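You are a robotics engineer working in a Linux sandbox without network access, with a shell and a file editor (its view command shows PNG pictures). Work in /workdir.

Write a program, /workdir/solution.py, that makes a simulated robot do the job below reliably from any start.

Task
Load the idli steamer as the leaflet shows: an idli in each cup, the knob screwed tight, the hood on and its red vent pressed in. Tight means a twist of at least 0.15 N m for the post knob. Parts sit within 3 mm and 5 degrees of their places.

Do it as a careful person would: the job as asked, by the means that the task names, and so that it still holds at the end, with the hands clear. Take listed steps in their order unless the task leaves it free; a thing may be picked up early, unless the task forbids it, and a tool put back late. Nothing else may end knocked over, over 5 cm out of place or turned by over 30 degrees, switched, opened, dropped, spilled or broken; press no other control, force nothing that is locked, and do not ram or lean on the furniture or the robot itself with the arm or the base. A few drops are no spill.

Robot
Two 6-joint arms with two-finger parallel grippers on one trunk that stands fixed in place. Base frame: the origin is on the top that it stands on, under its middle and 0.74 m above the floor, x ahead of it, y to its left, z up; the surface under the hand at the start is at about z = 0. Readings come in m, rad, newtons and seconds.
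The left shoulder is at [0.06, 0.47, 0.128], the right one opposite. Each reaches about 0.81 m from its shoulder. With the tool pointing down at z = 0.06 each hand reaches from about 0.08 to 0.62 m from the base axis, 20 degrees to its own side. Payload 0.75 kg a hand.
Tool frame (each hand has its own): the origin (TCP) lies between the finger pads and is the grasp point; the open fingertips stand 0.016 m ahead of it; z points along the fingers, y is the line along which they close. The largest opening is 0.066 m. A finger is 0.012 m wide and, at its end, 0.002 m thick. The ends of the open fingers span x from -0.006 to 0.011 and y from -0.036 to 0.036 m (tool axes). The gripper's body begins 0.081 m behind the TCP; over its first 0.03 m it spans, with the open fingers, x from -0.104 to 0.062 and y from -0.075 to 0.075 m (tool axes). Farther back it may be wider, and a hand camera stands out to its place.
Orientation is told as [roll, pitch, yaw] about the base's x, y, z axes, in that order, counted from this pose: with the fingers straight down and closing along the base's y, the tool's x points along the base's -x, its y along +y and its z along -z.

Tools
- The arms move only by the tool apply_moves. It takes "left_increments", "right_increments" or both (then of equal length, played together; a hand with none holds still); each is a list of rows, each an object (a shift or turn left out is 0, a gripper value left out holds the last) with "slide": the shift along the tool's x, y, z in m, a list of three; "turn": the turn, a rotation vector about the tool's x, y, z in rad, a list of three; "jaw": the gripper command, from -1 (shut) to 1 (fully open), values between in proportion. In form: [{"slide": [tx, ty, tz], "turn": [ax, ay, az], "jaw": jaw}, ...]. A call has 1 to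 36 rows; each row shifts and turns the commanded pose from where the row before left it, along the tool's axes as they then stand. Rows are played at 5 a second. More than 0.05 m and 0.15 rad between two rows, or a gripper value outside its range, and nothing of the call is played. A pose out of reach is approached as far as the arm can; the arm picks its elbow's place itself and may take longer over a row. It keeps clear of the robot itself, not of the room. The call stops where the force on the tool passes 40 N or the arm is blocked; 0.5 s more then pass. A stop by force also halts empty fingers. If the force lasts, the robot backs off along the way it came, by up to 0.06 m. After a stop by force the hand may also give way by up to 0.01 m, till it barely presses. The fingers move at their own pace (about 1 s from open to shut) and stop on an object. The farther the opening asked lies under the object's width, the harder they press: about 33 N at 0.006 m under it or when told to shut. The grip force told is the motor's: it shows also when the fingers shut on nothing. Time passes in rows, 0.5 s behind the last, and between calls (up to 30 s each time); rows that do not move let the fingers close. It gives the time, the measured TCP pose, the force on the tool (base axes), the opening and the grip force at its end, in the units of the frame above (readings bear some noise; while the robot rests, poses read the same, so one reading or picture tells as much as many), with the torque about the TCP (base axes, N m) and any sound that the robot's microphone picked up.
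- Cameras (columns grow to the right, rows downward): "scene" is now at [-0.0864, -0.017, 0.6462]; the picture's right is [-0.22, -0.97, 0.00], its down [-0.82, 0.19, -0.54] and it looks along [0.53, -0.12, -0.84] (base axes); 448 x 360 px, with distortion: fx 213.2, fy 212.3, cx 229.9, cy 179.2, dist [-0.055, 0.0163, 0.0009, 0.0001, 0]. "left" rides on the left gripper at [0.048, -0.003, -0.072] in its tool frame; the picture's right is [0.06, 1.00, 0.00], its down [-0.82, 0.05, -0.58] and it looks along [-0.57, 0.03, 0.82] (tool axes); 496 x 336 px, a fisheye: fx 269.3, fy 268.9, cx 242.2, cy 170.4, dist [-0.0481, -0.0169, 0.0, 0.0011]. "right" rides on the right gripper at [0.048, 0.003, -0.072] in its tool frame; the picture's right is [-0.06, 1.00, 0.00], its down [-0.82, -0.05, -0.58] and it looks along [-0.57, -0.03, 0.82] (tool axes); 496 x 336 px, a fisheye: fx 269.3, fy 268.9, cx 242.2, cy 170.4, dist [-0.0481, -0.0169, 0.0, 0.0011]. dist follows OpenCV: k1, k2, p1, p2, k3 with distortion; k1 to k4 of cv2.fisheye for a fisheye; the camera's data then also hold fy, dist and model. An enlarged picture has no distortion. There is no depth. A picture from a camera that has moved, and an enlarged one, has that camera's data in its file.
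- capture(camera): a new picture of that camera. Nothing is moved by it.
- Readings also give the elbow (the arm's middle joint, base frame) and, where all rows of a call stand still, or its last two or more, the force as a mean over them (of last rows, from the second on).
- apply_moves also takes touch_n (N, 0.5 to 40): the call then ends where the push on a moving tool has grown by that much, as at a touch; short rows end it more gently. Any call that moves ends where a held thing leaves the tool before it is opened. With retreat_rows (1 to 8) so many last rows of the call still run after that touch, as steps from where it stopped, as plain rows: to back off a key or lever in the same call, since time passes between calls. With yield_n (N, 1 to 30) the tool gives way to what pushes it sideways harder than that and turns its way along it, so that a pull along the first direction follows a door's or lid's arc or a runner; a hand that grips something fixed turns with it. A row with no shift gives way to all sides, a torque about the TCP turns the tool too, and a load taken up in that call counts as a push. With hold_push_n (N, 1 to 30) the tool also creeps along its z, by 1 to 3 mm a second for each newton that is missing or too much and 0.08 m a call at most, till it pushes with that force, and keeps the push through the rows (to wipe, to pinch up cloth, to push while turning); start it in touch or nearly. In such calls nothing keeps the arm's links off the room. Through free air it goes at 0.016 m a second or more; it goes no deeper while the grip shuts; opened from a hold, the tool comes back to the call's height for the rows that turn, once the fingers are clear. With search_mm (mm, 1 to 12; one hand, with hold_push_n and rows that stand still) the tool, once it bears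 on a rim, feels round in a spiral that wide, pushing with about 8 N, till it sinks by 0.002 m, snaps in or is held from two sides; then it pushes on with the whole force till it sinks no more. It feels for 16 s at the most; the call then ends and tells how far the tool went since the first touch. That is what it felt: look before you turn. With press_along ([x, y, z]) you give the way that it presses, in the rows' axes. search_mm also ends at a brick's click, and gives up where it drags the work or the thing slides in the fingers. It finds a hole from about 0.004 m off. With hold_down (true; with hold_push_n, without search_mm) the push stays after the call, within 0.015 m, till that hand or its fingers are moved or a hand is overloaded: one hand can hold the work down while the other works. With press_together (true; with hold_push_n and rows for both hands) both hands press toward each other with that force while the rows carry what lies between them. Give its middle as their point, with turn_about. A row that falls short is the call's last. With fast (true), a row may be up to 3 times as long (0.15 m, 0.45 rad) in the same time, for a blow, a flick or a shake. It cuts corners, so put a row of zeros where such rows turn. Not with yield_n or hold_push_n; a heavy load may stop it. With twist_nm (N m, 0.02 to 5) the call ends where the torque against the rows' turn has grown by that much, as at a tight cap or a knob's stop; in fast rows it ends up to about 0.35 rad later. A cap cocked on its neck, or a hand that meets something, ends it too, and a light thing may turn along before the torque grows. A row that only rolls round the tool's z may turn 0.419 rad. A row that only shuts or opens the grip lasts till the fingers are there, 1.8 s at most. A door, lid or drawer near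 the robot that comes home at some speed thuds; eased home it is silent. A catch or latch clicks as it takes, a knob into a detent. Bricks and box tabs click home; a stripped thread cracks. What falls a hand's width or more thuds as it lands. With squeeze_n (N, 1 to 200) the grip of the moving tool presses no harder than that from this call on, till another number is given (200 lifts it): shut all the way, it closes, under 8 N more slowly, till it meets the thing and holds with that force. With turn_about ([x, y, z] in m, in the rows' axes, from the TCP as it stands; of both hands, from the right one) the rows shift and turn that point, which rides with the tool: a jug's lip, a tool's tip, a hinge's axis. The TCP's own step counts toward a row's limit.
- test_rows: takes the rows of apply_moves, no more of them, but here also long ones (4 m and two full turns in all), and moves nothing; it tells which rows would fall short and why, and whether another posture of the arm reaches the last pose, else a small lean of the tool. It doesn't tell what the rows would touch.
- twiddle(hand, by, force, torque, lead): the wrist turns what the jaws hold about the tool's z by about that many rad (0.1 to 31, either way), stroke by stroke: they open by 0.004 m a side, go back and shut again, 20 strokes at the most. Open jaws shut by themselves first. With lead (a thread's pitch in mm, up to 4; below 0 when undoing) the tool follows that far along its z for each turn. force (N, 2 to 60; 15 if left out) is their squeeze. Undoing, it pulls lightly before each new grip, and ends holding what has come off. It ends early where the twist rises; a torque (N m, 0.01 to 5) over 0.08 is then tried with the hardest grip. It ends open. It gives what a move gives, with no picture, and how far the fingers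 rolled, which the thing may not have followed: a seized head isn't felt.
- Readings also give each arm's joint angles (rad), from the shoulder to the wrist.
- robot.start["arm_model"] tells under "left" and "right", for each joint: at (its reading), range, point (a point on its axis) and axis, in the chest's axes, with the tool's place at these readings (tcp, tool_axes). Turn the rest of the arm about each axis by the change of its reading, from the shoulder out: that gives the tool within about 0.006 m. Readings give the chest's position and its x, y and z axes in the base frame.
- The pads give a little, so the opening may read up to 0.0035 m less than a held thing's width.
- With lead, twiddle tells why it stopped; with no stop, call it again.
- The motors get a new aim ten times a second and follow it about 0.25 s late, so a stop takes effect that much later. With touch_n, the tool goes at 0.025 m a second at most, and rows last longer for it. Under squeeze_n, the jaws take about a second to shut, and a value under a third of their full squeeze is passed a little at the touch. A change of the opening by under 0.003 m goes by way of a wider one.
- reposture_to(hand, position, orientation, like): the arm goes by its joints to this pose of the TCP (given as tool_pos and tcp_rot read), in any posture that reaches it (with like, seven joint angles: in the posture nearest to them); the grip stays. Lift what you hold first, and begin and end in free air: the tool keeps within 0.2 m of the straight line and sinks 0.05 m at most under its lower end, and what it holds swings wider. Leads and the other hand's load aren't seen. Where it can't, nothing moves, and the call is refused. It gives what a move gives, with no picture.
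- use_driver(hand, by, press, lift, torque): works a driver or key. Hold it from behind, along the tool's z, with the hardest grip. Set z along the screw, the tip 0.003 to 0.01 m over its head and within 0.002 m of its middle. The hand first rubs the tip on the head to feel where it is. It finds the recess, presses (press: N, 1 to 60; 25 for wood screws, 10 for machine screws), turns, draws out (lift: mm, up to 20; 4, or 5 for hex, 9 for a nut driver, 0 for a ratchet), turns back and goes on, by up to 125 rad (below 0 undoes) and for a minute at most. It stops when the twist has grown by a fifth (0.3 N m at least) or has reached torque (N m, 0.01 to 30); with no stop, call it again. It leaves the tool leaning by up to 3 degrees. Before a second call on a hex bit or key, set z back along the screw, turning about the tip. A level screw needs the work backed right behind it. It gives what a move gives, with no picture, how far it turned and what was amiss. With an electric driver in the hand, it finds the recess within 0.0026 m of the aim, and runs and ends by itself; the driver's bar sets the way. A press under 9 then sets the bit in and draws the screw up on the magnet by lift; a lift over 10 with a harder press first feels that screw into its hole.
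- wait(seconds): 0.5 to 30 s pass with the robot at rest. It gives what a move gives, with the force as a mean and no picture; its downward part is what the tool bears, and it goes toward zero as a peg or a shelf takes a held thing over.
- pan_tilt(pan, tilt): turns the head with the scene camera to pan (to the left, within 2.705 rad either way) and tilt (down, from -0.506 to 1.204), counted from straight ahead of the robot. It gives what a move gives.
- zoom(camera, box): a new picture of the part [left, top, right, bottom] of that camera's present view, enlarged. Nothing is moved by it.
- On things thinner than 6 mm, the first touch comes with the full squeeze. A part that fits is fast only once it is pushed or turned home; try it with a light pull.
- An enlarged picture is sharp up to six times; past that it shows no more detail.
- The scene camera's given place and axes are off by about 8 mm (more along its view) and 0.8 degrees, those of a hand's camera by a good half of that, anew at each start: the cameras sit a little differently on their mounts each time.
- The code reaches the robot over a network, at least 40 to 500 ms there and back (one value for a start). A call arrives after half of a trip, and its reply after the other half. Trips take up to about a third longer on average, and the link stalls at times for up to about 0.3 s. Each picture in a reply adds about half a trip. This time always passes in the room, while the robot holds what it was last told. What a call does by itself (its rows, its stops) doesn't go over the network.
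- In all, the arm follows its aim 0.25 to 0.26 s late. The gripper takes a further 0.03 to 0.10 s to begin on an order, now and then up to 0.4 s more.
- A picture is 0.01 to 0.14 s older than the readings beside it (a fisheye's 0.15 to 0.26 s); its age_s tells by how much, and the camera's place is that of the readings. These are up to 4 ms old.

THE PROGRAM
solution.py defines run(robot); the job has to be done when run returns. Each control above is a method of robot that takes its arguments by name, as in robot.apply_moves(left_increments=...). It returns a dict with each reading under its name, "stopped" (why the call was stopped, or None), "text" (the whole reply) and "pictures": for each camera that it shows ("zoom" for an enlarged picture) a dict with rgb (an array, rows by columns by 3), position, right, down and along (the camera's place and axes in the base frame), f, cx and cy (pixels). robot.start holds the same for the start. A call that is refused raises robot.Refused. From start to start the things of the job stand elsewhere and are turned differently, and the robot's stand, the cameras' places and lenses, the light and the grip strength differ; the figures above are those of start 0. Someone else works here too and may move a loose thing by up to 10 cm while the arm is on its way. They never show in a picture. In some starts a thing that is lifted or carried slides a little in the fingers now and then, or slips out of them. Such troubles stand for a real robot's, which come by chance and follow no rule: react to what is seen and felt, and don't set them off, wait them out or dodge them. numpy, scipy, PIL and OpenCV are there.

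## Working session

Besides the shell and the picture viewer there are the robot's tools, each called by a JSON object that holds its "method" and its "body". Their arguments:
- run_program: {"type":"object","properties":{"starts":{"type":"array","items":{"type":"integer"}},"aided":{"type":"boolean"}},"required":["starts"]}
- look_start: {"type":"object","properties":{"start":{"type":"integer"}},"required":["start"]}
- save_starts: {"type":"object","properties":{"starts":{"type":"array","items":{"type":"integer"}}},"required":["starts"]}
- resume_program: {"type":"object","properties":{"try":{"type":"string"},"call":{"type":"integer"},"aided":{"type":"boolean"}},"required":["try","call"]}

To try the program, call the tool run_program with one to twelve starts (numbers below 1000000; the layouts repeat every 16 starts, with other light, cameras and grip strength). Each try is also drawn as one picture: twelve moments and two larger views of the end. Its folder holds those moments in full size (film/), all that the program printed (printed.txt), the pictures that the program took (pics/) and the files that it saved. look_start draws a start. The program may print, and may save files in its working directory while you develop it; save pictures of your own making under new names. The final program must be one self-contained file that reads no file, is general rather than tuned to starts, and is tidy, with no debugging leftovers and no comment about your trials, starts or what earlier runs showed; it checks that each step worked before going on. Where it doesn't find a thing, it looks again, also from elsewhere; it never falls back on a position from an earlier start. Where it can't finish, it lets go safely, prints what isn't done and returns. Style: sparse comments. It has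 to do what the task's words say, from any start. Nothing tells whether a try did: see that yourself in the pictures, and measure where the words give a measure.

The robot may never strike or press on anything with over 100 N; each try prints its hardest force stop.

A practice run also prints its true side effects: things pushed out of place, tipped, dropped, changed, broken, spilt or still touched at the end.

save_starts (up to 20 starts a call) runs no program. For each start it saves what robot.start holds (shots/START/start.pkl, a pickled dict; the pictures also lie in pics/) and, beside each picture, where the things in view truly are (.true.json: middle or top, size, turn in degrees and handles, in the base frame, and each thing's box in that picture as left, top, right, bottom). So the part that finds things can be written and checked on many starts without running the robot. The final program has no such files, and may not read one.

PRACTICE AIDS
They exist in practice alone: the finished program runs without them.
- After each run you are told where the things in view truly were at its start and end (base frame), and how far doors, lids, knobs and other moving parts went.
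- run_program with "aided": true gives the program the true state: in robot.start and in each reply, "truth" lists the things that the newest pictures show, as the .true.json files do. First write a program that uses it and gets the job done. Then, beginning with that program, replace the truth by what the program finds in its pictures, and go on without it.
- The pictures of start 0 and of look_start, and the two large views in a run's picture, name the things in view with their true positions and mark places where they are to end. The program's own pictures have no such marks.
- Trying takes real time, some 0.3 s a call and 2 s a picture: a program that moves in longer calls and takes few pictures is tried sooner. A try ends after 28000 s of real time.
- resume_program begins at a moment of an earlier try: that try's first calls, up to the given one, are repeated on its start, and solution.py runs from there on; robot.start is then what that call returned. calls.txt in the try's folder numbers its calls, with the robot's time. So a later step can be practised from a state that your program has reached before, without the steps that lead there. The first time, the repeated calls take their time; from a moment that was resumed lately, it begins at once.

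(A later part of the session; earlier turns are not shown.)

```bash
cd /workdir && grep -E "press 13|press 18|sight|genexpr green" runs/015_start101/dbg.txt | awk '$1>790 && $1<1030' | cut -c1-150 | awk 'NR%2==1' | head -24; awk '$1>186 && $1<266' runs/015_start100/dbg.txt | grep -E "genexpr white|look_at_load|aim|TROUBLE" | cut -c1-150 | head -70
```

```text
 796.5   press 13 q6 -0.61 tw 0.02 Mz 0.00 F [3.7 4.2 8.2] w 27.5 tcp [ 403.3 -165.9  174.3] [([0.404, -0.168, 0.079], -87.0), ([0.404, -0.168, 0.162]
 817.3   f135_genexpr green share 0.96 n 80 at [ 402.1 -167.9  150.6] moved [-0.4  0.4  1.6] lean 0.2 turned 0.0
 832.1   press 13 q6 -0.60 tw 0.01 Mz -0.05 F [2.4 2.7 7.4] w 27.9 tcp [ 402.  -167.3  173.3] [([0.403, -0.169, 0.079], -87.0), ([0.403, -0.169, 0.161
 852.7   f136_genexpr green share 0.97 n 80 at [ 400.8 -169.5  149.5] moved [-0.7 -0.4  0.5] lean 0.5 turned 0.0
 867.6   press 13 q6 -0.62 tw -0.02 Mz -0.07 F [1.8 1.4 9.3] w 26.8 tcp [ 400.4 -168.1  172.3] [([0.402, -0.17, 0.079], -87.0), ([0.402, -0.17, 0.16],
 888.3   f137_genexpr green share 1.00 n 80 at [ 399.9 -169.8  148.6] moved [-0.4 -0.4  0.9] lean 0.3 turned -0.0
 904.3   press 13 q6 -0.61 tw -0.04 Mz -0.04 F [ 2.7  2.8 11.2] w 27.6 tcp [ 399.7 -168.8  169.9] [([0.401, -0.171, 0.079], -88.0), ([0.401, -0.171, 0
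 924.9   f138_genexpr green share 1.00 n 80 at [ 398.5 -171.1  147.6] moved [-0.8 -0.1  0.4] lean 0.2 turned 0.0
 938.6   press 13 q6 -0.62 tw -0.02 Mz -0.06 F [ 6.   4.3 14.8] w 27.0 tcp [ 398.2 -170.2  171. ] [([0.399, -0.173, 0.079], -88.0), ([0.399, -0.173, 0
 959.2   f139_genexpr green share 0.97 n 80 at [ 397.2 -173.   146.3] moved [ 0.1 -0.   0.5] lean 0.2 turned 0.0
 974.2   press 13 q6 -0.63 tw 0.07 Mz -0.01 F [5.8 5.7 8.1] w 27.6 tcp [ 395.7 -172.   168.2] [([0.397, -0.174, 0.079], -88.0), ([0.397, -0.174, 0.157
1009.3   press 18 q6 0.67 tw 0.11 Mz -0.11 F [ 0.7  2.5 20.6] w 27.3 tcp [ 395.4 -174.1  161. ] [([0.396, -0.175, 0.078], -89.0), ([0.396, -0.175, 0.1
 186.1    f025_genexpr white share 0.92 n 60 at [ 397.2 -157.1   60. ] moved [ 0.3  0.7 -0.8] lean 0.7 turned 0.0
 186.1   look_at_load slid 1.3 middle in tool [ 1.2  0.4 15. ] rot [-17.4  -0.5] F [ 0.9  0.3 -3.4] w 52.0
 191.9     f027_genexpr white share 0.80 n 60 at [ 391.9 -152.    26.7] moved [-0.3 -0.2  0.2] lean 0.5 turned -0.0
 191.9     f028_genexpr white share 0.80 n 60 at [ 392.  -152.2   26.9] moved [-0.2 -0.3  0.4] lean 0.5 turned -0.0
 191.9     f029_genexpr white share 0.78 n 60 at [ 392.1 -151.9   26.5] moved [-0.9 -1.7  5.7] lean 0.3 turned -0.0
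 191.9     f030_genexpr white share 0.78 n 60 at [ 391.9 -152.5   27.2] moved [1.9 4.6 2.5] lean 0.8 turned -0.0
 191.9     f031_genexpr white share 0.90 n 58 at [ 392.7 -152.2   28.1] moved [-1.7 -5.6 -0.3] lean 5.2 turned -0.0
 191.9    look_at_load slid 4.1 middle in tool [-0.3 -0.2 14. ] rot [-22.5  -0.1] F [0.7 1.2 0.4] w 52.0
 196.3     f032_genexpr white share 0.91 n 58 at [ 392.4 -151.5   26.8] moved [ 0.  -0.3  0.2] lean 0.5 turned -0.0
 196.3    look_at_load slid 0.5 middle in tool [-0.2 -0.4 13.7] rot [-22.8  -0.6] F [ 0.7  0.6 -1.8] w 52.0
 196.3   aim off [-0.1  0.1  0.2] [ 0.1  0.4 -0. ] F [ 0.7  0.6 -1.8] w 52.0
 199.5    f034_genexpr white share 0.91 n 79 at [ 392.5 -152.7   23.3] moved [ 0.2  0.4 -0.1] lean 1.5 turned -0.0
 204.4    f035_genexpr white share 0.89 n 79 at [ 508.8 -435.5    0.7] moved [-0.9 -0.3  0.7] lean 5.1 turned -0.0
 212.2     f036_genexpr white share 0.79 n 58 at [ 506.4 -432.2   22.2] moved [-1.1  0.3  0.6] lean 5.3 turned -0.0
 212.2     f037_genexpr white share 0.80 n 59 at [ 506.4 -432.2   22.2] moved [-1.   0.3  0.5] lean 5.4 turned -0.0
 212.2     f038_genexpr white share 0.85 n 59 at [ 508.5 -431.9   20.8] moved [-1.5  0.3  4.6] lean 6.9 turned -0.0
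 212.2    look_at_load slid 2.1 middle in tool [ 1.5  0.4 12.7] rot [-18.   -0.2] F [-0.1  0.1 -3. ] w 51.8
 217.2    f039_genexpr white share 0.81 n 59 at [ 325.5 -116.5   61.6] moved [-0.3 -0.   0.2] lean 0.9 turned -0.0
 217.2   look_at_load slid 0.4 middle in tool [ 1.6  0.6 12.4] rot [-18.1  -0.5] F [-2.2 -2.5 -0.8] w 51.8
 220.8     f041_genexpr white share 0.76 n 59 at [ 327.3 -116.3   28.1] moved [-0.9 -1.7  1.7] lean 1.5 turned 0.0
 220.8     f042_genexpr white share 0.76 n 59 at [ 327.3 -116.3   28.1] moved [-0.9 -1.7  1.7] lean 1.5 turned 0.0
 220.8     f043_genexpr white share 0.73 n 59 at [ 329.3 -113.5   25.2] moved [-0.1 -0.4  4.4] lean 1.2 turned 0.0
 220.8     f044_genexpr white share 0.76 n 59 at [ 327.3 -116.3   28.2] moved [2.6 2.7 3.6] lean 1.5 turned 0.0
 220.8     f045_genexpr white share 0.88 n 59 at [ 330.1 -112.7   25.7] moved [-1.6 -2.7 -2.6] lean 3.7 turned -0.0
 220.8    look_at_load slid 4.3 middle in tool [-1.4  0.4 14.3] rot [-21.7   0.2] F [-2.2 -1.1 -2. ] w 51.8
 223.1     f046_genexpr white share 0.79 n 58 at [ 328.4 -114.5   26.5] moved [-0.3 -0.4  0.6] lean 0.7 turned 0.0
 223.1     f047_genexpr white share 0.76 n 59 at [ 325.8 -117.7   28.1] moved [-2.9 -3.6  2.2] lean 2.3 turned -0.0
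 223.1     f048_genexpr white share 0.76 n 59 at [ 326.2 -117.    27.5] moved [-3.8 -4.7  7.1] lean 3.0 turned -0.0
 223.1     f049_genexpr white share 0.76 n 59 at [ 325.8 -117.7   28.2] moved [0.6 0.7 4.4] lean 2.3 turned -0.0
 223.1     f050_genexpr white share 0.88 n 82 at [ 330.5 -112.2   25.5] moved [-1.6 -2.6 -2.7] lean 3.1 turned -0.0
 223.1    look_at_load slid 4.0 middle in tool [-4.4  0.1 16. ] rot [-24.8   0.3] F [ 1.7  2.9 -2.9] w 51.8
 225.0     f051_genexpr white share 0.94 n 80 at [ 328.5 -114.    26.4] moved [-0.1 -0.1  0.1] lean 0.9 turned -0.0
 225.0    look_at_load slid 0.2 middle in tool [-4.3  0.  15.8] rot [-25.    0.3] F [ 0.9  2.6 -0.9] w 51.8
 225.0   aim off [ 0.4  0.  -0. ] [ 0.2  0.9 -1.1] F [ 0.9  2.6 -0.9] w 51.8
 228.2    f053_genexpr white share 0.89 n 79 at [ 325.2 -117.9   23.7] moved [-2.7 -3.3  0.7] lean 3.2 turned 0.0
 228.2    !! TROUBLE an idli does not sit in its cup
 241.2    f054_genexpr white share 0.84 n 79 at [ 325.6 -116.    23.1] moved [ 0.3  1.9 -0.5] lean 3.7 turned 0.0
 241.2    f055_genexpr white share 0.84 n 79 at [ 325.6 -116.    23.1] moved [ 0.2 -0.7 -0.6] lean 3.7 turned 0.0
 249.9     f056_genexpr white share 0.88 n 60 at [ 327.  -114.    44.6] moved [ 0.2  0.6 -1.1] lean 5.3 turned -0.0
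 249.9    look_at_load slid 2.1 middle in tool [ 1.7  0.3 13.8] rot [-18.1  -0.1] F [ 1.   0.1 -2.8] w 51.6
 251.3    f057_genexpr white share 0.82 n 60 at [ 323.7 -113.3   61.7] moved [ 0.3 -0.  -0.1] lean 0.9 turned 0.0
 251.3   look_at_load slid 0.4 middle in tool [ 1.6  0.2 14. ] rot [-18.    0.3] F [-2.4 -3.  -1. ] w 51.6
 254.8     f059_genexpr white share 0.78 n 60 at [ 326.3 -116.8   28.7] moved [-1.8 -2.3  2.6] lean 2.4 turned 0.0
 254.8     f060_genexpr white share 0.78 n 60 at [ 326.3 -116.8   28.7] moved [-1.8 -2.3  2.6] lean 2.4 turned 0.0
 254.8     f061_genexpr white share 0.73 n 60 at [ 328.6 -114.    25.5] moved [-0.7 -1.   5.1] lean 0.6 turned -0.0
 254.8     f062_genexpr white share 0.78 n 60 at [ 326.3 -116.9   28.8] moved [1.8 2.1 4.5] lean 2.4 turned 0.0
 254.8     f063_genexpr white share 0.83 n 58 at [ 329.2 -113.1   26.2] moved [-2.4 -3.  -1.8] lean 4.9 turned 0.0
 254.8    look_at_load slid 3.9 middle in tool [-1.3  0.4 14.9] rot [-22.8   1.2] F [-1.  -1.8 -0.7] w 51.6
 258.2     f064_genexpr white share 0.78 n 55 at [ 327.5 -114.7   26.9] moved [-0.5 -0.8  0.8] lean 1.5 turned 0.0
 258.2     f065_genexpr white share 0.76 n 59 at [ 324.8 -118.    28.3] moved [-3.1 -4.   2.2] lean 2.5 turned -0.0
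 258.2     f066_genexpr white share 0.80 n 60 at [ 327.1 -115.4   25.7] moved [-2.2 -3.3  5.2] lean 5.0 turned -0.1
 258.2     f067_genexpr white share 0.76 n 59 at [ 324.8 -118.    28.3] moved [0.3 0.3 4.6] lean 2.4 turned -0.0
 258.2     f068_genexpr white share 0.78 n 54 at [ 328.4 -113.7   26.3] moved [-3.  -4.  -2.1] lean 2.3 turned 0.0
 258.2     f069_genexpr white share 0.79 n 75 at [ 325.5 -117.1   29.5] moved [-0.9 -1.2  3.6] lean 4.5 turned -0.1
 258.2     f070_genexpr white share 0.80 n 61 at [ 327.4 -115.1   25.3] moved [-2.1 -3.  -1.3] lean 5.3 turned 0.0
 258.2    look_at_load slid 4.1 middle in tool [ 1.3  0.  14.7] rot [-17.5   0.9] F [ 2.3  3.5 -1.9] w 51.6
 262.5     f071_genexpr white share 0.78 n 59 at [ 325.2 -117.2   29.8] moved [-2.3 -2.6  3.1] lean 2.4 turned 0.0
 262.5     f072_genexpr white share 0.77 n 60 at [ 325.2 -117.2   29.8] moved [-2.3 -2.6  3.2] lean 2.4 turned 0.0
 262.5     f073_genexpr white share 0.70 n 60 at [ 327.6 -114.4   26.4] moved [-1.  -1.3  5.5] lean 0.7 turned -0.0
 262.5     f074_genexpr white share 0.76 n 59 at [ 325.1 -117.2   29.8] moved [1.3 1.8 5. ] lean 2.5 turned 0.0
 262.5     f075_genexpr white share 0.81 n 58 at [ 327.8 -113.6   27.3] moved [-3.3 -3.4 -1.2] lean 4.2 turned 0.1
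 262.5    look_at_load slid 3.6 middle in tool [-0.9  0.5 14.8] rot [-22.1   1.3] F [-1.4 -1.5 -0.6] w 51.6
 262.5   aim off [0.1 0.4 0.6] [-3.4  2.6  0.1] F [-1.4 -1.5 -0.6] w 51.6
 265.8    f077_genexpr white share 1.00 n 79 at [ 327.8 -115.8   23. ] moved [-0.7 -1.1 -0.1] lean 1.5 turned -0.0
```

```bash
cd /workdir && wc -l src/*.py && cat build.sh && cat src/p1_geom.py src/p2_shapes.py
```

```text
  129 src/dbg.py
  132 src/p1_geom.py
  141 src/p2_shapes.py
  193 src/p3_vision.py
  173 src/p4_arm.py
  134 src/p5_plan.py
  350 src/p6_job.py
  217 src/p7_work.py
  316 src/p8_steps.py
 1785 total
#!/bin/bash
# ./build.sh final | ./build.sh [dev/extra.py]
cd /workdir
if [ "$1" = final ]; then cat src/p[1-9]*.py > solution.py; else cat src/p[1-9]*.py src/dbg.py $1 > solution.py; fi
python3 -m py_compile solution.py && wc solution.py
"""Loads the idli steamer: moulds and idlis tier by tier, then the knob, the hood and its vent."""
import copy
import itertools

import cv2
import numpy as np
from scipy.optimize import least_squares
from scipy.spatial.transform import Rotation

MM = 1e-3
rad = np.radians
EYE = np.eye(4)
DOWN = np.diag([-1., 1, -1, 1])


# ---------------------------------------------------------------- geometry

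def shift(x=0., y=0., z=0.):
    p = np.stack(np.broadcast_arrays(x, y, z), -1)
    T = np.tile(EYE, p.shape[:-1] + (1, 1))
    T[..., :3, 3] = p
    return T


def turn(axis, angle):
    T = np.tile(EYE, np.shape(angle) + (1, 1))
    i, j = {'x': (1, 2), 'y': (2, 0), 'z': (0, 1)}[axis]
    T[..., i, i] = T[..., j, j] = np.cos(angle)
    T[..., j, i] = np.sin(angle)
    T[..., i, j] = -np.sin(angle)
    return T


def step(d):
    T = shift(*d[:3])
    T[:3, :3] = cv2.Rodrigues(np.array(d[3:6], float))[0]
    return T


def gap(T):
    return np.concatenate([T[..., :3, 3], Rotation.from_matrix(T[..., :3, :3]).as_rotvec()], -1)


def put(T, X):
    return np.asarray(X) @ np.swapaxes(T[..., :3, :3], -1, -2) + (T[..., None, :3, 3] if T.ndim > 2 else T[:3, 3])


inv = np.linalg.inv


def norm(v):
    return np.linalg.norm(v, axis=-1)


def unit(v):
    return v / (norm(v)[..., None] + 1e-12)


def wrap(a, period=2 * np.pi):
    return (a + period / 2) % period - period / 2


def ramp(x, a, b):
    return np.clip((x - a) / (b - a), 0, 1)


def circle(n):
    a = np.arange(n) * 2 * np.pi / n
    return np.c_[np.cos(a), np.sin(a), 0 * a]


def heading(T):
    return np.arctan2(T[..., 1, 0] - T[..., 0, 1], T[..., 0, 0] + T[..., 1, 1])


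def lean(T):
    return np.arccos(np.clip(T[..., 2, 2], -1, 1))


def upright(T):
    return shift(*T[:3, 3]) @ turn('z', heading(T))


def hand(yaw, tilt):
    """Fingers down, then tipped forward by tilt toward the direction yaw."""
    return turn('z', yaw) @ turn('y', -tilt) @ DOWN


def between(A, B, u):
    d = gap(inv(A) @ B)
    return np.array([A @ step(d * t) for t in u])


# -------------------------------------------------------------- kinematics

SHOULDER = {'left': np.array([.06, .47, .128]), 'right': np.array([.06, -.47, .128])}
UPPER, CRANK, FORE, WRIST = .3, .05955, .3, .1997
LOW = np.array([-3.05, -1.81, .035, -3.05, 0, -3.05])
HIGH = np.array([3.05, 1.22, 3.1, 3.05, 2.19, 3.05])
FLANGE = shift(WRIST) @ turn('y', np.pi / 2)


def elbow(q):
    return turn('z', q[..., 0]) @ turn('y', q[..., 1]) @ shift(CRANK, 0, UPPER) @ turn('y', q[..., 2] - np.pi / 2)


def forward(q):
    """Tool pose seen from the shoulder."""
    return elbow(q) @ shift(FORE) @ turn('x', q[..., 3]) @ turn('y', q[..., 4]) @ turn('x', q[..., 5]) @ FLANGE


def inverse(T):
    """Joint angles for a tool pose seen from the shoulder; NaN where it is out of reach."""
    W = T @ inv(FLANGE)
    x, y, z = np.moveaxis(W[..., :3, 3], -1, 0)
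    r, a = np.hypot(x, y), np.hypot(CRANK, UPPER)
    d = np.hypot(r, z)
    with np.errstate(invalid='ignore'):
        rise = np.arctan2(z, r) + np.arccos((a * a + d * d - FORE ** 2) / (2 * a * d))
    swing, lift = np.arctan2(y, x), np.arctan2(UPPER, CRANK) - rise
    pitch = -np.arctan2(z - a * np.sin(rise), r - a * np.cos(rise))
    M = turn('y', -pitch) @ turn('z', -swing) @ W
    return np.stack([swing, lift, pitch - lift + np.pi / 2, np.arctan2(M[..., 1, 0], -M[..., 2, 0]),
                     np.arccos(np.clip(M[..., 0, 0], -1, 1)), np.arctan2(M[..., 0, 1], M[..., 0, 2])], -1)


def strain(q):
    """Cost of a posture; infinite at a limit, at full stretch or with a straight wrist."""
    room = np.minimum(q - LOW, HIGH - q) - [.05, .05, .5, .1, .22, .1]
    cost = (ramp(room, .3, 0) ** 2).sum(-1) + .03 * (q[..., 3] ** 2 + q[..., 5] ** 2)
    return np.where((room > 0).all(-1), cost, np.inf)


# ------------------------------------------------------- shapes of the parts

class Shape:
    """Sharp edges, conical faces and solid tests of a part; sizes are given in mm."""

    def __init__(self, colour, glossy=False):
        self.colour, self.glossy = colour, glossy
        self.edges, self.cones, self.solids = np.zeros((0, 4, 3)), [], []

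    def add(self, X, tangent, normal1, normal2):
        self.edges = np.concatenate([self.edges, np.stack(np.broadcast_arrays(X * MM, tangent, normal1, normal2), 1)])

    def line(self, a, b, normal1, normal2, n):
        a, b, normal1, normal2 = np.array([a, b, normal1, normal2], float)
        self.add(a + np.linspace(.1, .9, n)[:, None] * (b - a), unit(b - a), unit(normal1), unit(normal2))

    def lathe(self, profile, edges, cones=(), at=(0, 0, 0), keep=None, solid=True):
        P, at = np.array(profile, float), np.array(at, float)
        N = unit(np.roll(P, -1, 0) - P)[:, ::-1] * [1, -1]
        for i in edges:
            e = circle(int(np.clip(P[i, 0] * 3, 48, 144)))
            X = at + e * P[i, 0] + [0, 0, P[i, 1]]
            k = keep(X) if keep else slice(None)
            self.add(X[k], np.cross([0, 0, 1], e[k]), *[e[k] * n[0] + [0, 0, n[1]] for n in (N[i - 1], N[i])])
        self.cones += [(P[i] * MM, P[i + 1] * MM, N[i]) for i in cones]
        if solid:
            grid = np.zeros((P.max(0)[::-1] * 4 + 4).astype(int), np.uint8)
            cv2.fillPoly(grid, [np.round(P * 4 + [0, 1]).astype(np.int32)], 1)
            self.solids.append(lambda X: grid[np.clip(X[..., 2] * 4 + 1.5, 0, len(grid) - 1).astype(int), np.minimum(
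                np.hypot(X[..., 0], X[..., 1]) * 4 + .5, grid.shape[1] - 1).astype(int)] > 0)
        return self

    def hides(self, X, eye):
        depth = np.r_[np.arange(2.5, 12, 1.2), np.arange(12, 170, 2.)]
        Y = X[:, None] / MM + unit(eye - X)[:, None] * depth[:, None]
        hit = np.zeros(Y.shape[:2], bool)
        for solid in self.solids:
            hit |= solid(Y)
        return (hit & (depth * MM < norm(eye - X)[:, None])).any(1)

    def outline(self, eye):
        """Edge points seen from eye: place, tangent, outward direction and whether on the silhouette."""
        X, tangent, normal1, normal2 = self.edges.transpose(1, 0, 2)
        facing = np.array([(n * unit(eye - X)).sum(1) for n in (normal1, normal2)])
        k = facing.max(0) > .03
        found = [(X[k], tangent[k], unit(normal1 + normal2)[k], facing.min(0)[k] < .03)]
        for a, b, n in self.cones:
            cos = (a[0] - n[1] * (eye[2] - a[1]) / n[0]) / (np.hypot(*eye[:2]) + 1e-9)
            count = int(np.clip(norm(b - a) / 1.2e-3, 3, 16))
            for side in (-1, 1) if abs(cos) < 1 else ():
                B = turn('z', np.arctan2(eye[1], eye[0]) + side * np.arccos(cos))[:3, [0, 2]].T
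                found.append(((a + np.linspace(.12, .88, count)[:, None] * (b - a)) @ B, np.tile(unit(b - a) @ B, (count, 1)),
                              np.tile(n @ B, (count, 1)), np.ones(count, bool)))
        X, tangent, out, rim = map(np.concatenate, zip(*found))
        k = ~self.hides(X + out * 6e-4, eye)
        return X[k], tangent[k], out[k], rim[k]


COLLAR, HUB, STUD_TOP, LEDGE = 19.8, 42, 156.6, 21.5
CUPS = -42.9 * circle(3)
CUP_FLOOR = 2.6


def dish_shape(post):
    s = Shape('green').lathe([(0, 0), (82.8, 0), (88.8, 30), (86, 30), (85, 21), (80.2, 21), (79.1, 5.2), (13, 5.2),
                              (13, 19.1), (0, 19.1)], [1, 2, 5, 6, 7, 8], [7])
    s.lathe([(0, 144.5), (4.05, 144.5), (4.05, STUD_TOP - 1.2), (3.05, STUD_TOP), (0, STUD_TOP)], [2, 3], [1, 2])
    corners = np.vstack([put(turn('z', k * 2 * np.pi / 3), [[7.75, -1.41, 0], [7.75, 1.41, 0]]) for k in range(3)])
    foot, neck, top = corners + [0, 0, COLLAR], corners + [0, 0, 133], corners * .56 + [0, 0, 144.5]
    side, taper = (unit(np.cross(np.roll(a, -1, 0) - a, b - a)) for a, b in ((foot, neck), (neck, top)))
    for k in range(6 if post else 0):
        s.line(foot[k], neck[k], side[k - 1], side[k], 24)
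        s.line(neck[k], top[k], taper[k - 1], taper[k], 6)
        if k % 2:
            s.line(neck[k], neck[(k + 1) % 6], side[k], taper[k], 6)
    s.solids.append(lambda X: (X[..., 2] > 0) & (X[..., 2] < 144.5) & (
        X @ side.T < (side * corners).sum(1) * np.interp(X[..., 2:], [133, 144.5], [1, .56])).all(-1))
    return s


def mould_shape():
    s, hub, plate, cup, floor, z = Shape('orange'), 14.36, 63.9, 30.85, 14.8, 10.4

    def from_cup(X):
        return np.min([np.hypot(X[..., 0] - c[0], X[..., 1] - c[1]) for c in CUPS], 0)

    s.lathe([(0, 0), (hub, 0), (hub, z), (hub, HUB), (0, HUB)], [3], [2])
    s.lathe([(plate, z - 2), (plate, z), (hub, z), (hub, HUB)], [1, 2], keep=lambda X: from_cup(X) > cup + 1, solid=False)
    bowl = [(0, 0), (floor, 0), (cup, z - 1.5), (cup, z), (cup - 1, z), (floor, CUP_FLOOR), (0, CUP_FLOOR)]
    for c in CUPS:
        s.lathe(bowl, [3], at=c, keep=lambda X: norm(X[:, :2]) > plate + 1, solid=False)
        s.lathe(bowl, [5], at=c, solid=False)
    hole = 11 * circle(3)
    for k in range(3):
        s.line(hole[k - 1] + [0, 0, HUB], hole[k] + [0, 0, HUB], [0, 0, 1], -hole[k - 1] - hole[k], 14)
    s.solids.append(lambda X: ((norm(X[..., :2]) < plate) | (from_cup(X) < cup))
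                    & (np.abs(X[..., 2] + 1.5 - np.interp(from_cup(X), [floor, cup], [CUP_FLOOR, z])) < 1.4))
    return s


def fingers_shape(width):
    s, eye = Shape('dark'), np.array([48, 0, -72])
    a, b, c = np.array([[8, .08, 16], [-2, .1, 16.13], [8, 1.51, 16]]) + [0, width / MM / 2, 0]
    for p, q, out, n in ((a, b, [0, -1, 0], 12), (b, b + [-8.3, 2.5, -24], [0, -1, 0], 14),
                         (c, c + [5.2, 9.6, -24], [1, 0, 0], 14), (a, c, [1, 0, 1], 3)):
        for mirror in np.array([[1, 1, 1], [1, -1, 1]]):
            view = unit(eye - p * mirror)
            across = unit(np.cross(view, (q - p) * mirror))
            across *= np.sign(across @ (out * mirror))
            s.line(p * mirror, q * mirror, across + view, across - view, n)
    return s


class Kind:
    """rings (radius, height) outline the part for a search and columns (x, y, radius, top) for clearance.

    It is gripped where it is width wide, at that height, depth ahead of the TCP.
    """

    def __init__(self, name, shape, rings, blur, columns, width=0, height=0, depth=0):
        self.name, self.shape = name, shape
        self.rings, self.blur, self.columns = np.array(rings) * MM, blur * MM, np.array(columns) * MM
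        self.width, self.depth, self.middle = width * MM, depth * MM, np.array([0, 0, height * MM])
        self.hull = np.vstack([circle(24) * r + [0, 0, z] for r, z in self.rings])


DISH = Kind('dish', dish_shape(post=False), [(82.8, 0), (89, 30)], 5, [(0, 0, 89, 27), (0, 0, 7.5, 140), (0, 0, 4.2, STUD_TOP)], height=30)
MOULD = Kind('mould', mould_shape(), [(68, 10)], 8, [(0, 0, 64, 7), (0, 0, 14.4, HUB)] + [(x, y, 31, 7) for x, y, _ in CUPS], 28.7, 31, 6)
CAKE = Kind('idli', Shape('white').lathe([(0, 14.8), (26.5, 14.8), (12, 22.4), (0, 22.4)], [1, 2], [1]),
            [(14, 22), (26.5, 14.8)], 2.5, [(0, 0, 26.5, 15), (0, 0, 18, 22)], 53, 14.3, 12)
KNOB = Kind('knob', Shape('green', glossy=True).lathe([(0, 0), (14, 0), (14, 19.5), (11.5, 22), (0, 22)], [1, 2, 3], [1, 2]),
            [(14, 0), (14, 19.5), (11.5, 22)], 2.5, [(0, 0, 14, 22)], 28, 12, 10)
VENT = Kind('vent', Shape('red', glossy=True).lathe([(0, 0), (4.75, 0), (5.75, 1.5), (5.75, 9.7), (12.95, 9.7), (12.95, 21.7),
                                                     (10.95, 23.7), (0, 23.7)], [1, 4, 5, 6], [2, 4, 5]),
            [(13, 9.7), (13, 21.7), (11, 23.7)], 2.5, [(0, 0, 13, 24)], 26, 17, 12)
HOOD = Kind('hood', Shape('green', glossy=True).lathe([(6, 158.3), (14.95, 158.3), (14.95, 176), (7.3, 176), (6, 174.7)], [1, 2, 3, 4], [1]),
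            [(15, 159), (15, 176)], 2.5, [(0, 0, 84, 137), (0, 0, 73, 149), (0, 0, 62, 157), (0, 0, 15, 176)], 30, 169.5, 9)
POST = dish_shape(post=True)
GLASS = Shape('clear').lathe([(0, 0), (84.5, 0), (82, 135), (61, 158), (0, 158)], [1, 2, 3], [1, 2])
```

```bash
cd /workdir && cat src/p3_vision.py
```

```text
# ------------------------------------------------------------------ vision

def stated_pose(picture):
    T = shift(*picture['position'])
    u, _, v = np.linalg.svd(np.c_[picture['right'], picture['down'], picture['along']])
    T[:3, :3] = u @ v
    return T


class Cam:
    def __init__(self, picture, pose):
        self.pose, self.model, self.k = pose, picture.get('model'), picture.get('dist')
        self.f = np.array([picture['f'], picture.get('fy', picture['f'])])
        self.centre = np.array([picture['cx'], picture['cy']])
        self.rgb = cv2.GaussianBlur(picture['rgb'].astype(np.float32), (0, 0), .7)
        self.size = np.array(self.rgb.shape[1::-1])
        self.blind = np.ones(self.rgb.shape[:2], np.uint8)
        self.blind[3:-3, 3:-3] = 0
        if self.model == 'fisheye':
            self.blind[norm(np.indices(self.size).T - self.centre) > 235] = 1

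    def project(self, X):
        C = (np.asarray(X) - self.pose[:3, 3]) @ self.pose[:3, :3]
        if self.model == 'fisheye':
            r = norm(C[..., :2]) + 1e-12
            t = np.minimum(np.arctan2(r, C[..., 2]), 1.45)
            xy = C[..., :2] * (t * np.polyval([*self.k[::-1], 1], t * t) / r)[..., None]
        else:
            xy = C[..., :2] / np.maximum(C[..., 2:], .02 * norm(C)[..., None])
            if self.model == 'radial':
                k1, k2, p1, p2, k3 = self.k
                r2 = (xy ** 2).sum(-1, keepdims=True)
                xy = xy * (np.polyval([k3, k2, k1, 1], r2) + 2 * (xy * [p2, p1]).sum(-1, keepdims=True)) + r2 * [p2, p1]
        return xy * self.f + self.centre

    def read(self, uv):
        """Colours at the pixels uv, and whether each can be trusted."""
        flat = uv.reshape(-1, 2).astype(np.float32)
        grid = np.resize(flat, (len(flat) // 512 + 1, 512, 2))
        rgb = cv2.remap(self.rgb, grid, None, cv2.INTER_LINEAR, borderMode=cv2.BORDER_REPLICATE)
        x, y = np.moveaxis(np.clip(uv + .5, 0, self.size - 1).astype(int), -1, 0)
        return rgb.reshape(-1, 3)[:len(flat)].reshape(uv.shape[:-1] + (3,)), self.blind[y, x] == 0

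    def cover(self, X, rim=.0012):
        """Marks the outline of the points X as not to be used."""
        hull = cv2.convexHull(self.project(X).round().astype(np.int32))
        cv2.fillPoly(self.blind, [hull], 1)
        cv2.polylines(self.blind, [hull], True, 1, int(2 * rim * self.f[0] / norm(X.mean(0) - self.pose[:3, 3])) + 3)

    def box(self, X):
        """The part of the picture to enlarge for the points X; None if that is most of it."""
        uv = np.clip(self.project(X), 0, self.size)
        middle, half = (uv.min(0) + uv.max(0)) / 2, max(np.ptp(uv, axis=0).max() / 2, 45)
        if half > 150:
            return None
        middle = np.clip(middle, half, self.size - half)
        return [int(v) for v in np.r_[middle - half, middle + half]]


def tint(rgb, colour):
    """How well each pixel fits a named colour, from 0 to 1."""
    a, b = np.moveaxis(np.diff(np.log(rgb + 4), axis=-1), -1, 0)
    if colour == 'green':
        return ramp(a, .03, .2) * ramp(b, -.03, -.18)
    if colour == 'orange':
        return ramp(a + b, -.55, -.85) * ramp(a, -.2, -.33) * ramp(b, -.12, -.28)
    if colour == 'red':
        return ramp(a, -.35, -.55) * ramp(b - .5 * a, -.1, .1)
    if colour == 'white':
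        return ramp(a, -.2, -.13) * ramp(a, .14, .08) * ramp(rgb.max(-1), 35, 60)
    if colour == 'dark':
        return ramp(rgb.max(-1), 95, 60)
    return np.ones_like(a)


def likeness(cam, kind, places, blur):
    """How much the picture looks as if the part stood upright at each of the places."""
    view = unit(places + kind.middle - cam.pose[:3, 3])
    across = unit(np.cross(view, [0, 1e-6, 1]))
    ring = circle(28)
    out = ring[:, :1] * across[:, None] + ring[:, 1:2] * np.cross(view, across)[:, None]
    radius, height = kind.rings[(norm(out[..., :2])[..., None] * kind.rings[:, 0] + out[..., 2:] * kind.rings[:, 1]).argmax(-1)].transpose(2, 0, 1)
    rim = places[:, None] + np.dstack([unit(out[..., :2]) * radius[..., None], height])
    (inner, seen), (outer, also) = (cam.read(cam.project(rim + out * side * blur)) for side in (-1, 1))
    seen &= also
    own = tint(inner, kind.shape.colour)
    if kind is CAKE:
        core = cam.read(cam.project((rim + rim.mean(1, keepdims=True)) / 2))[0]
        score = tint(core, 'white') * (.5 + .5 * own) * ramp(norm(np.log((inner + 20) / (outer + 20))), .02, .16)
        score *= ramp(np.median(core.mean(-1), 1) / (np.median(outer.mean(-1), 1) + 1), .6, .85)[:, None]
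    else:
        score = own - tint(outer, kind.shape.colour)
    return (score * seen).sum(1) / np.maximum(seen.sum(1), 14)


def grid(middle, half, pitch):
    x, y = np.meshgrid(*[np.arange(-h, h + 1e-9, pitch) for h in np.broadcast_to(half, 2)])
    return np.c_[x.ravel(), y.ravel(), np.zeros(x.size)] + middle


def seek(cam, kind, middle, half, count=1, allowed=None):
    """The best few (score, place) for the part within half of middle, at middle's height."""
    places = grid(middle, half, 1.3 * kind.blur)
    rgb, seen = cam.read(cam.project(places[:, None] + .5 * kind.hull[-24::6] + .5 * kind.hull[-24:].mean(0)))
    places = places[((tint(rgb, kind.shape.colour) * seen).sum(1) > .5 * np.maximum(seen.sum(1), 1))]
    if allowed is not None:
        places = places[allowed(places)]
    found = []
    score = likeness(cam, kind, places, 1.3 * kind.blur) if len(places) else np.zeros(0)
    while len(found) < count and (score > .2).any():
        near = grid(places[score.argmax()], kind.blur, kind.blur / 3)
        fine = likeness(cam, kind, near, kind.blur) + likeness(cam, kind, near, kind.blur / 2)
        found.append((fine.max() / 2, near[fine.argmax()]))
        score[norm(places - found[-1][1]) < 1.5 * kind.rings[:, 0].max()] = 0
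    return sorted(found, key=lambda f: -f[0])


def mould_pose(cam, place):
    """The mould at place, turned so that its cups lie under the three lobes in the picture."""
    ring = circle(72)
    rgb, seen = cam.read(cam.project(place + np.multiply.outer([.066, .069, .072], ring) + [0, 0, .0104]))
    share = tint(rgb, 'orange')
    share = ((share - share[seen].mean()) * seen).sum(0) if seen.any() else np.zeros(72)
    return shift(*place) @ turn('z', np.angle(-share @ (ring[:, 0] + 1j * ring[:, 1]) ** 3) / 3)


def measure(cam, shape, T, reach, others):
    """Seeks each edge of the shape along its normal in the picture, up to reach pixels away."""
    eye = cam.pose[:3, 3]
    X, tangent, out, rim = shape.outline(put(inv(T), eye))
    uv = cam.project(put(T, X))
    k = cam.read(uv)[1] & (rim | (reach < 5 and shape.colour != 'white'))
    for other, U in others:
        k[k] = ~other.hides(put(inv(U) @ T, X[k]), put(inv(U), eye))
    X, tangent, out, rim, uv = X[k], tangent[k], out[k], rim[k], uv[k]
    along = unit(cam.project(put(T, X + tangent * 1e-4)) - uv)
    normal = along[:, ::-1] * [1, -1]
    normal *= np.where(((cam.project(put(T, X + out * 1e-4)) - uv) * normal).sum(1) < 0, -1, 1)[:, None]
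    s = np.arange(-reach - 3, reach + 4)
    rgb, seen = cam.read(uv[:, None, None] + s[:, None, None] * normal[:, None, None] + np.c_[[-1.2, 0, 1.2]] * along[:, None, None])
    rgb, own = rgb.mean(2), tint(rgb.mean(2), shape.colour)
    change, hue = rgb[:, 2:] - rgb[:, :-2], unit(rgb[:, 1:-1])
    if shape.colour == 'green':     # about as bright as the table: a change of colour counts for more than one of shade
        change = 2 * change - 1.4 * hue * (change * hue).sum(-1, keepdims=True)
    slope = norm(change)
    before, peak, after = slope[:, 1:-3], slope[:, 2:-2], slope[:, 3:-1]
    contrast = peak / (rgb[:, 3:-3].mean(2) + 30)
    inner, outer = own[:, :-6], own[:, 6:]
    if shape.glossy:                # its flanks mirror what is round them
        inner, outer = np.maximum(inner, .4), np.where(rim[:, None], outer, np.maximum(outer, .4))
    apart = 1.05 - outer if reach >= 5 and shape.colour != 'white' else 1.3 - .3 * outer
    score = (np.sqrt(contrast) * (peak >= before) * (peak > after) * (contrast > .012) * seen[:, 3:-3, 1]
             * inner * np.where(rim[:, None], apart, outer) * np.exp(-.8 * (s[3:-3] / reach) ** 2))
    best = np.arange(len(X)), score.argmax(1)
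    offset = s[3:-3][best[1]] + .5 * (before - after)[best] / np.minimum((before - 2 * peak + after)[best], -1e-6)
    weight = np.minimum(1, contrast[best] / .08) * (score[best] > .04)
    return cam, X, normal, uv + normal * np.where(weight > 0, offset, 9)[:, None], weight, rim


def narrowing(cam, place, doubt):
    """Search widths in pixels for a pose that may be off by doubt."""
    first = np.clip(doubt * cam.f[0] / norm(place - cam.pose[:3, 3]), 4, 40)
    return np.geomspace(first, 2 if cam.f[0] < 400 else 3, 7).round().astype(int)


class Fit:
    """The pose T at which the shape's edges lie on those in the pictures.

    prior: how far it may be from the first guess, along and about the axes of pivot. share: the part of
    its silhouette that was found. information: how firmly the pictures fix the pose.
    """

    def __init__(self, cams, shape, T, reaches, prior, others=(), pivot=EYE):
        guess, stiff, back = T @ pivot, np.diag(1 / np.square(prior)), inv(pivot)
        for reach in reaches:
            self.marks = [measure(cam, shape, T, reach, others) for cam in cams]
            weight = np.concatenate([m[4] for m in self.marks]) / max(1, reach / 3) ** 2
            for scale in reach / np.array([2, 3, 4, 4]):
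                r = self.misfit(T)
                J = np.array([(self.misfit(T @ pivot @ step(d * 1e-5) @ back) - r) / 1e-5 for d in np.eye(6)]).T
                w = weight / (1 + (r / scale) ** 2) ** 2
                self.information = J.T @ (J * w[:, None])
                pull = J.T @ (w * r) + stiff @ gap(inv(guess) @ T @ pivot)
                T = T @ pivot @ step(-np.linalg.solve(self.information + stiff, pull)) @ back
        rim = np.concatenate([m[5] for m in self.marks])
        self.T, self.count = T, rim.sum()
        self.share = (np.abs(self.misfit(T))[rim] < .6 * reaches[-1]).sum() / max(self.count, 12)
        self.good = self.share > (.7 if shape.glossy or shape.colour == 'white' else .55)

    def misfit(self, T):
        return np.concatenate([((cam.project(put(T, X)) - goal) * normal).sum(1) for cam, X, normal, goal, _, _ in self.marks])
```

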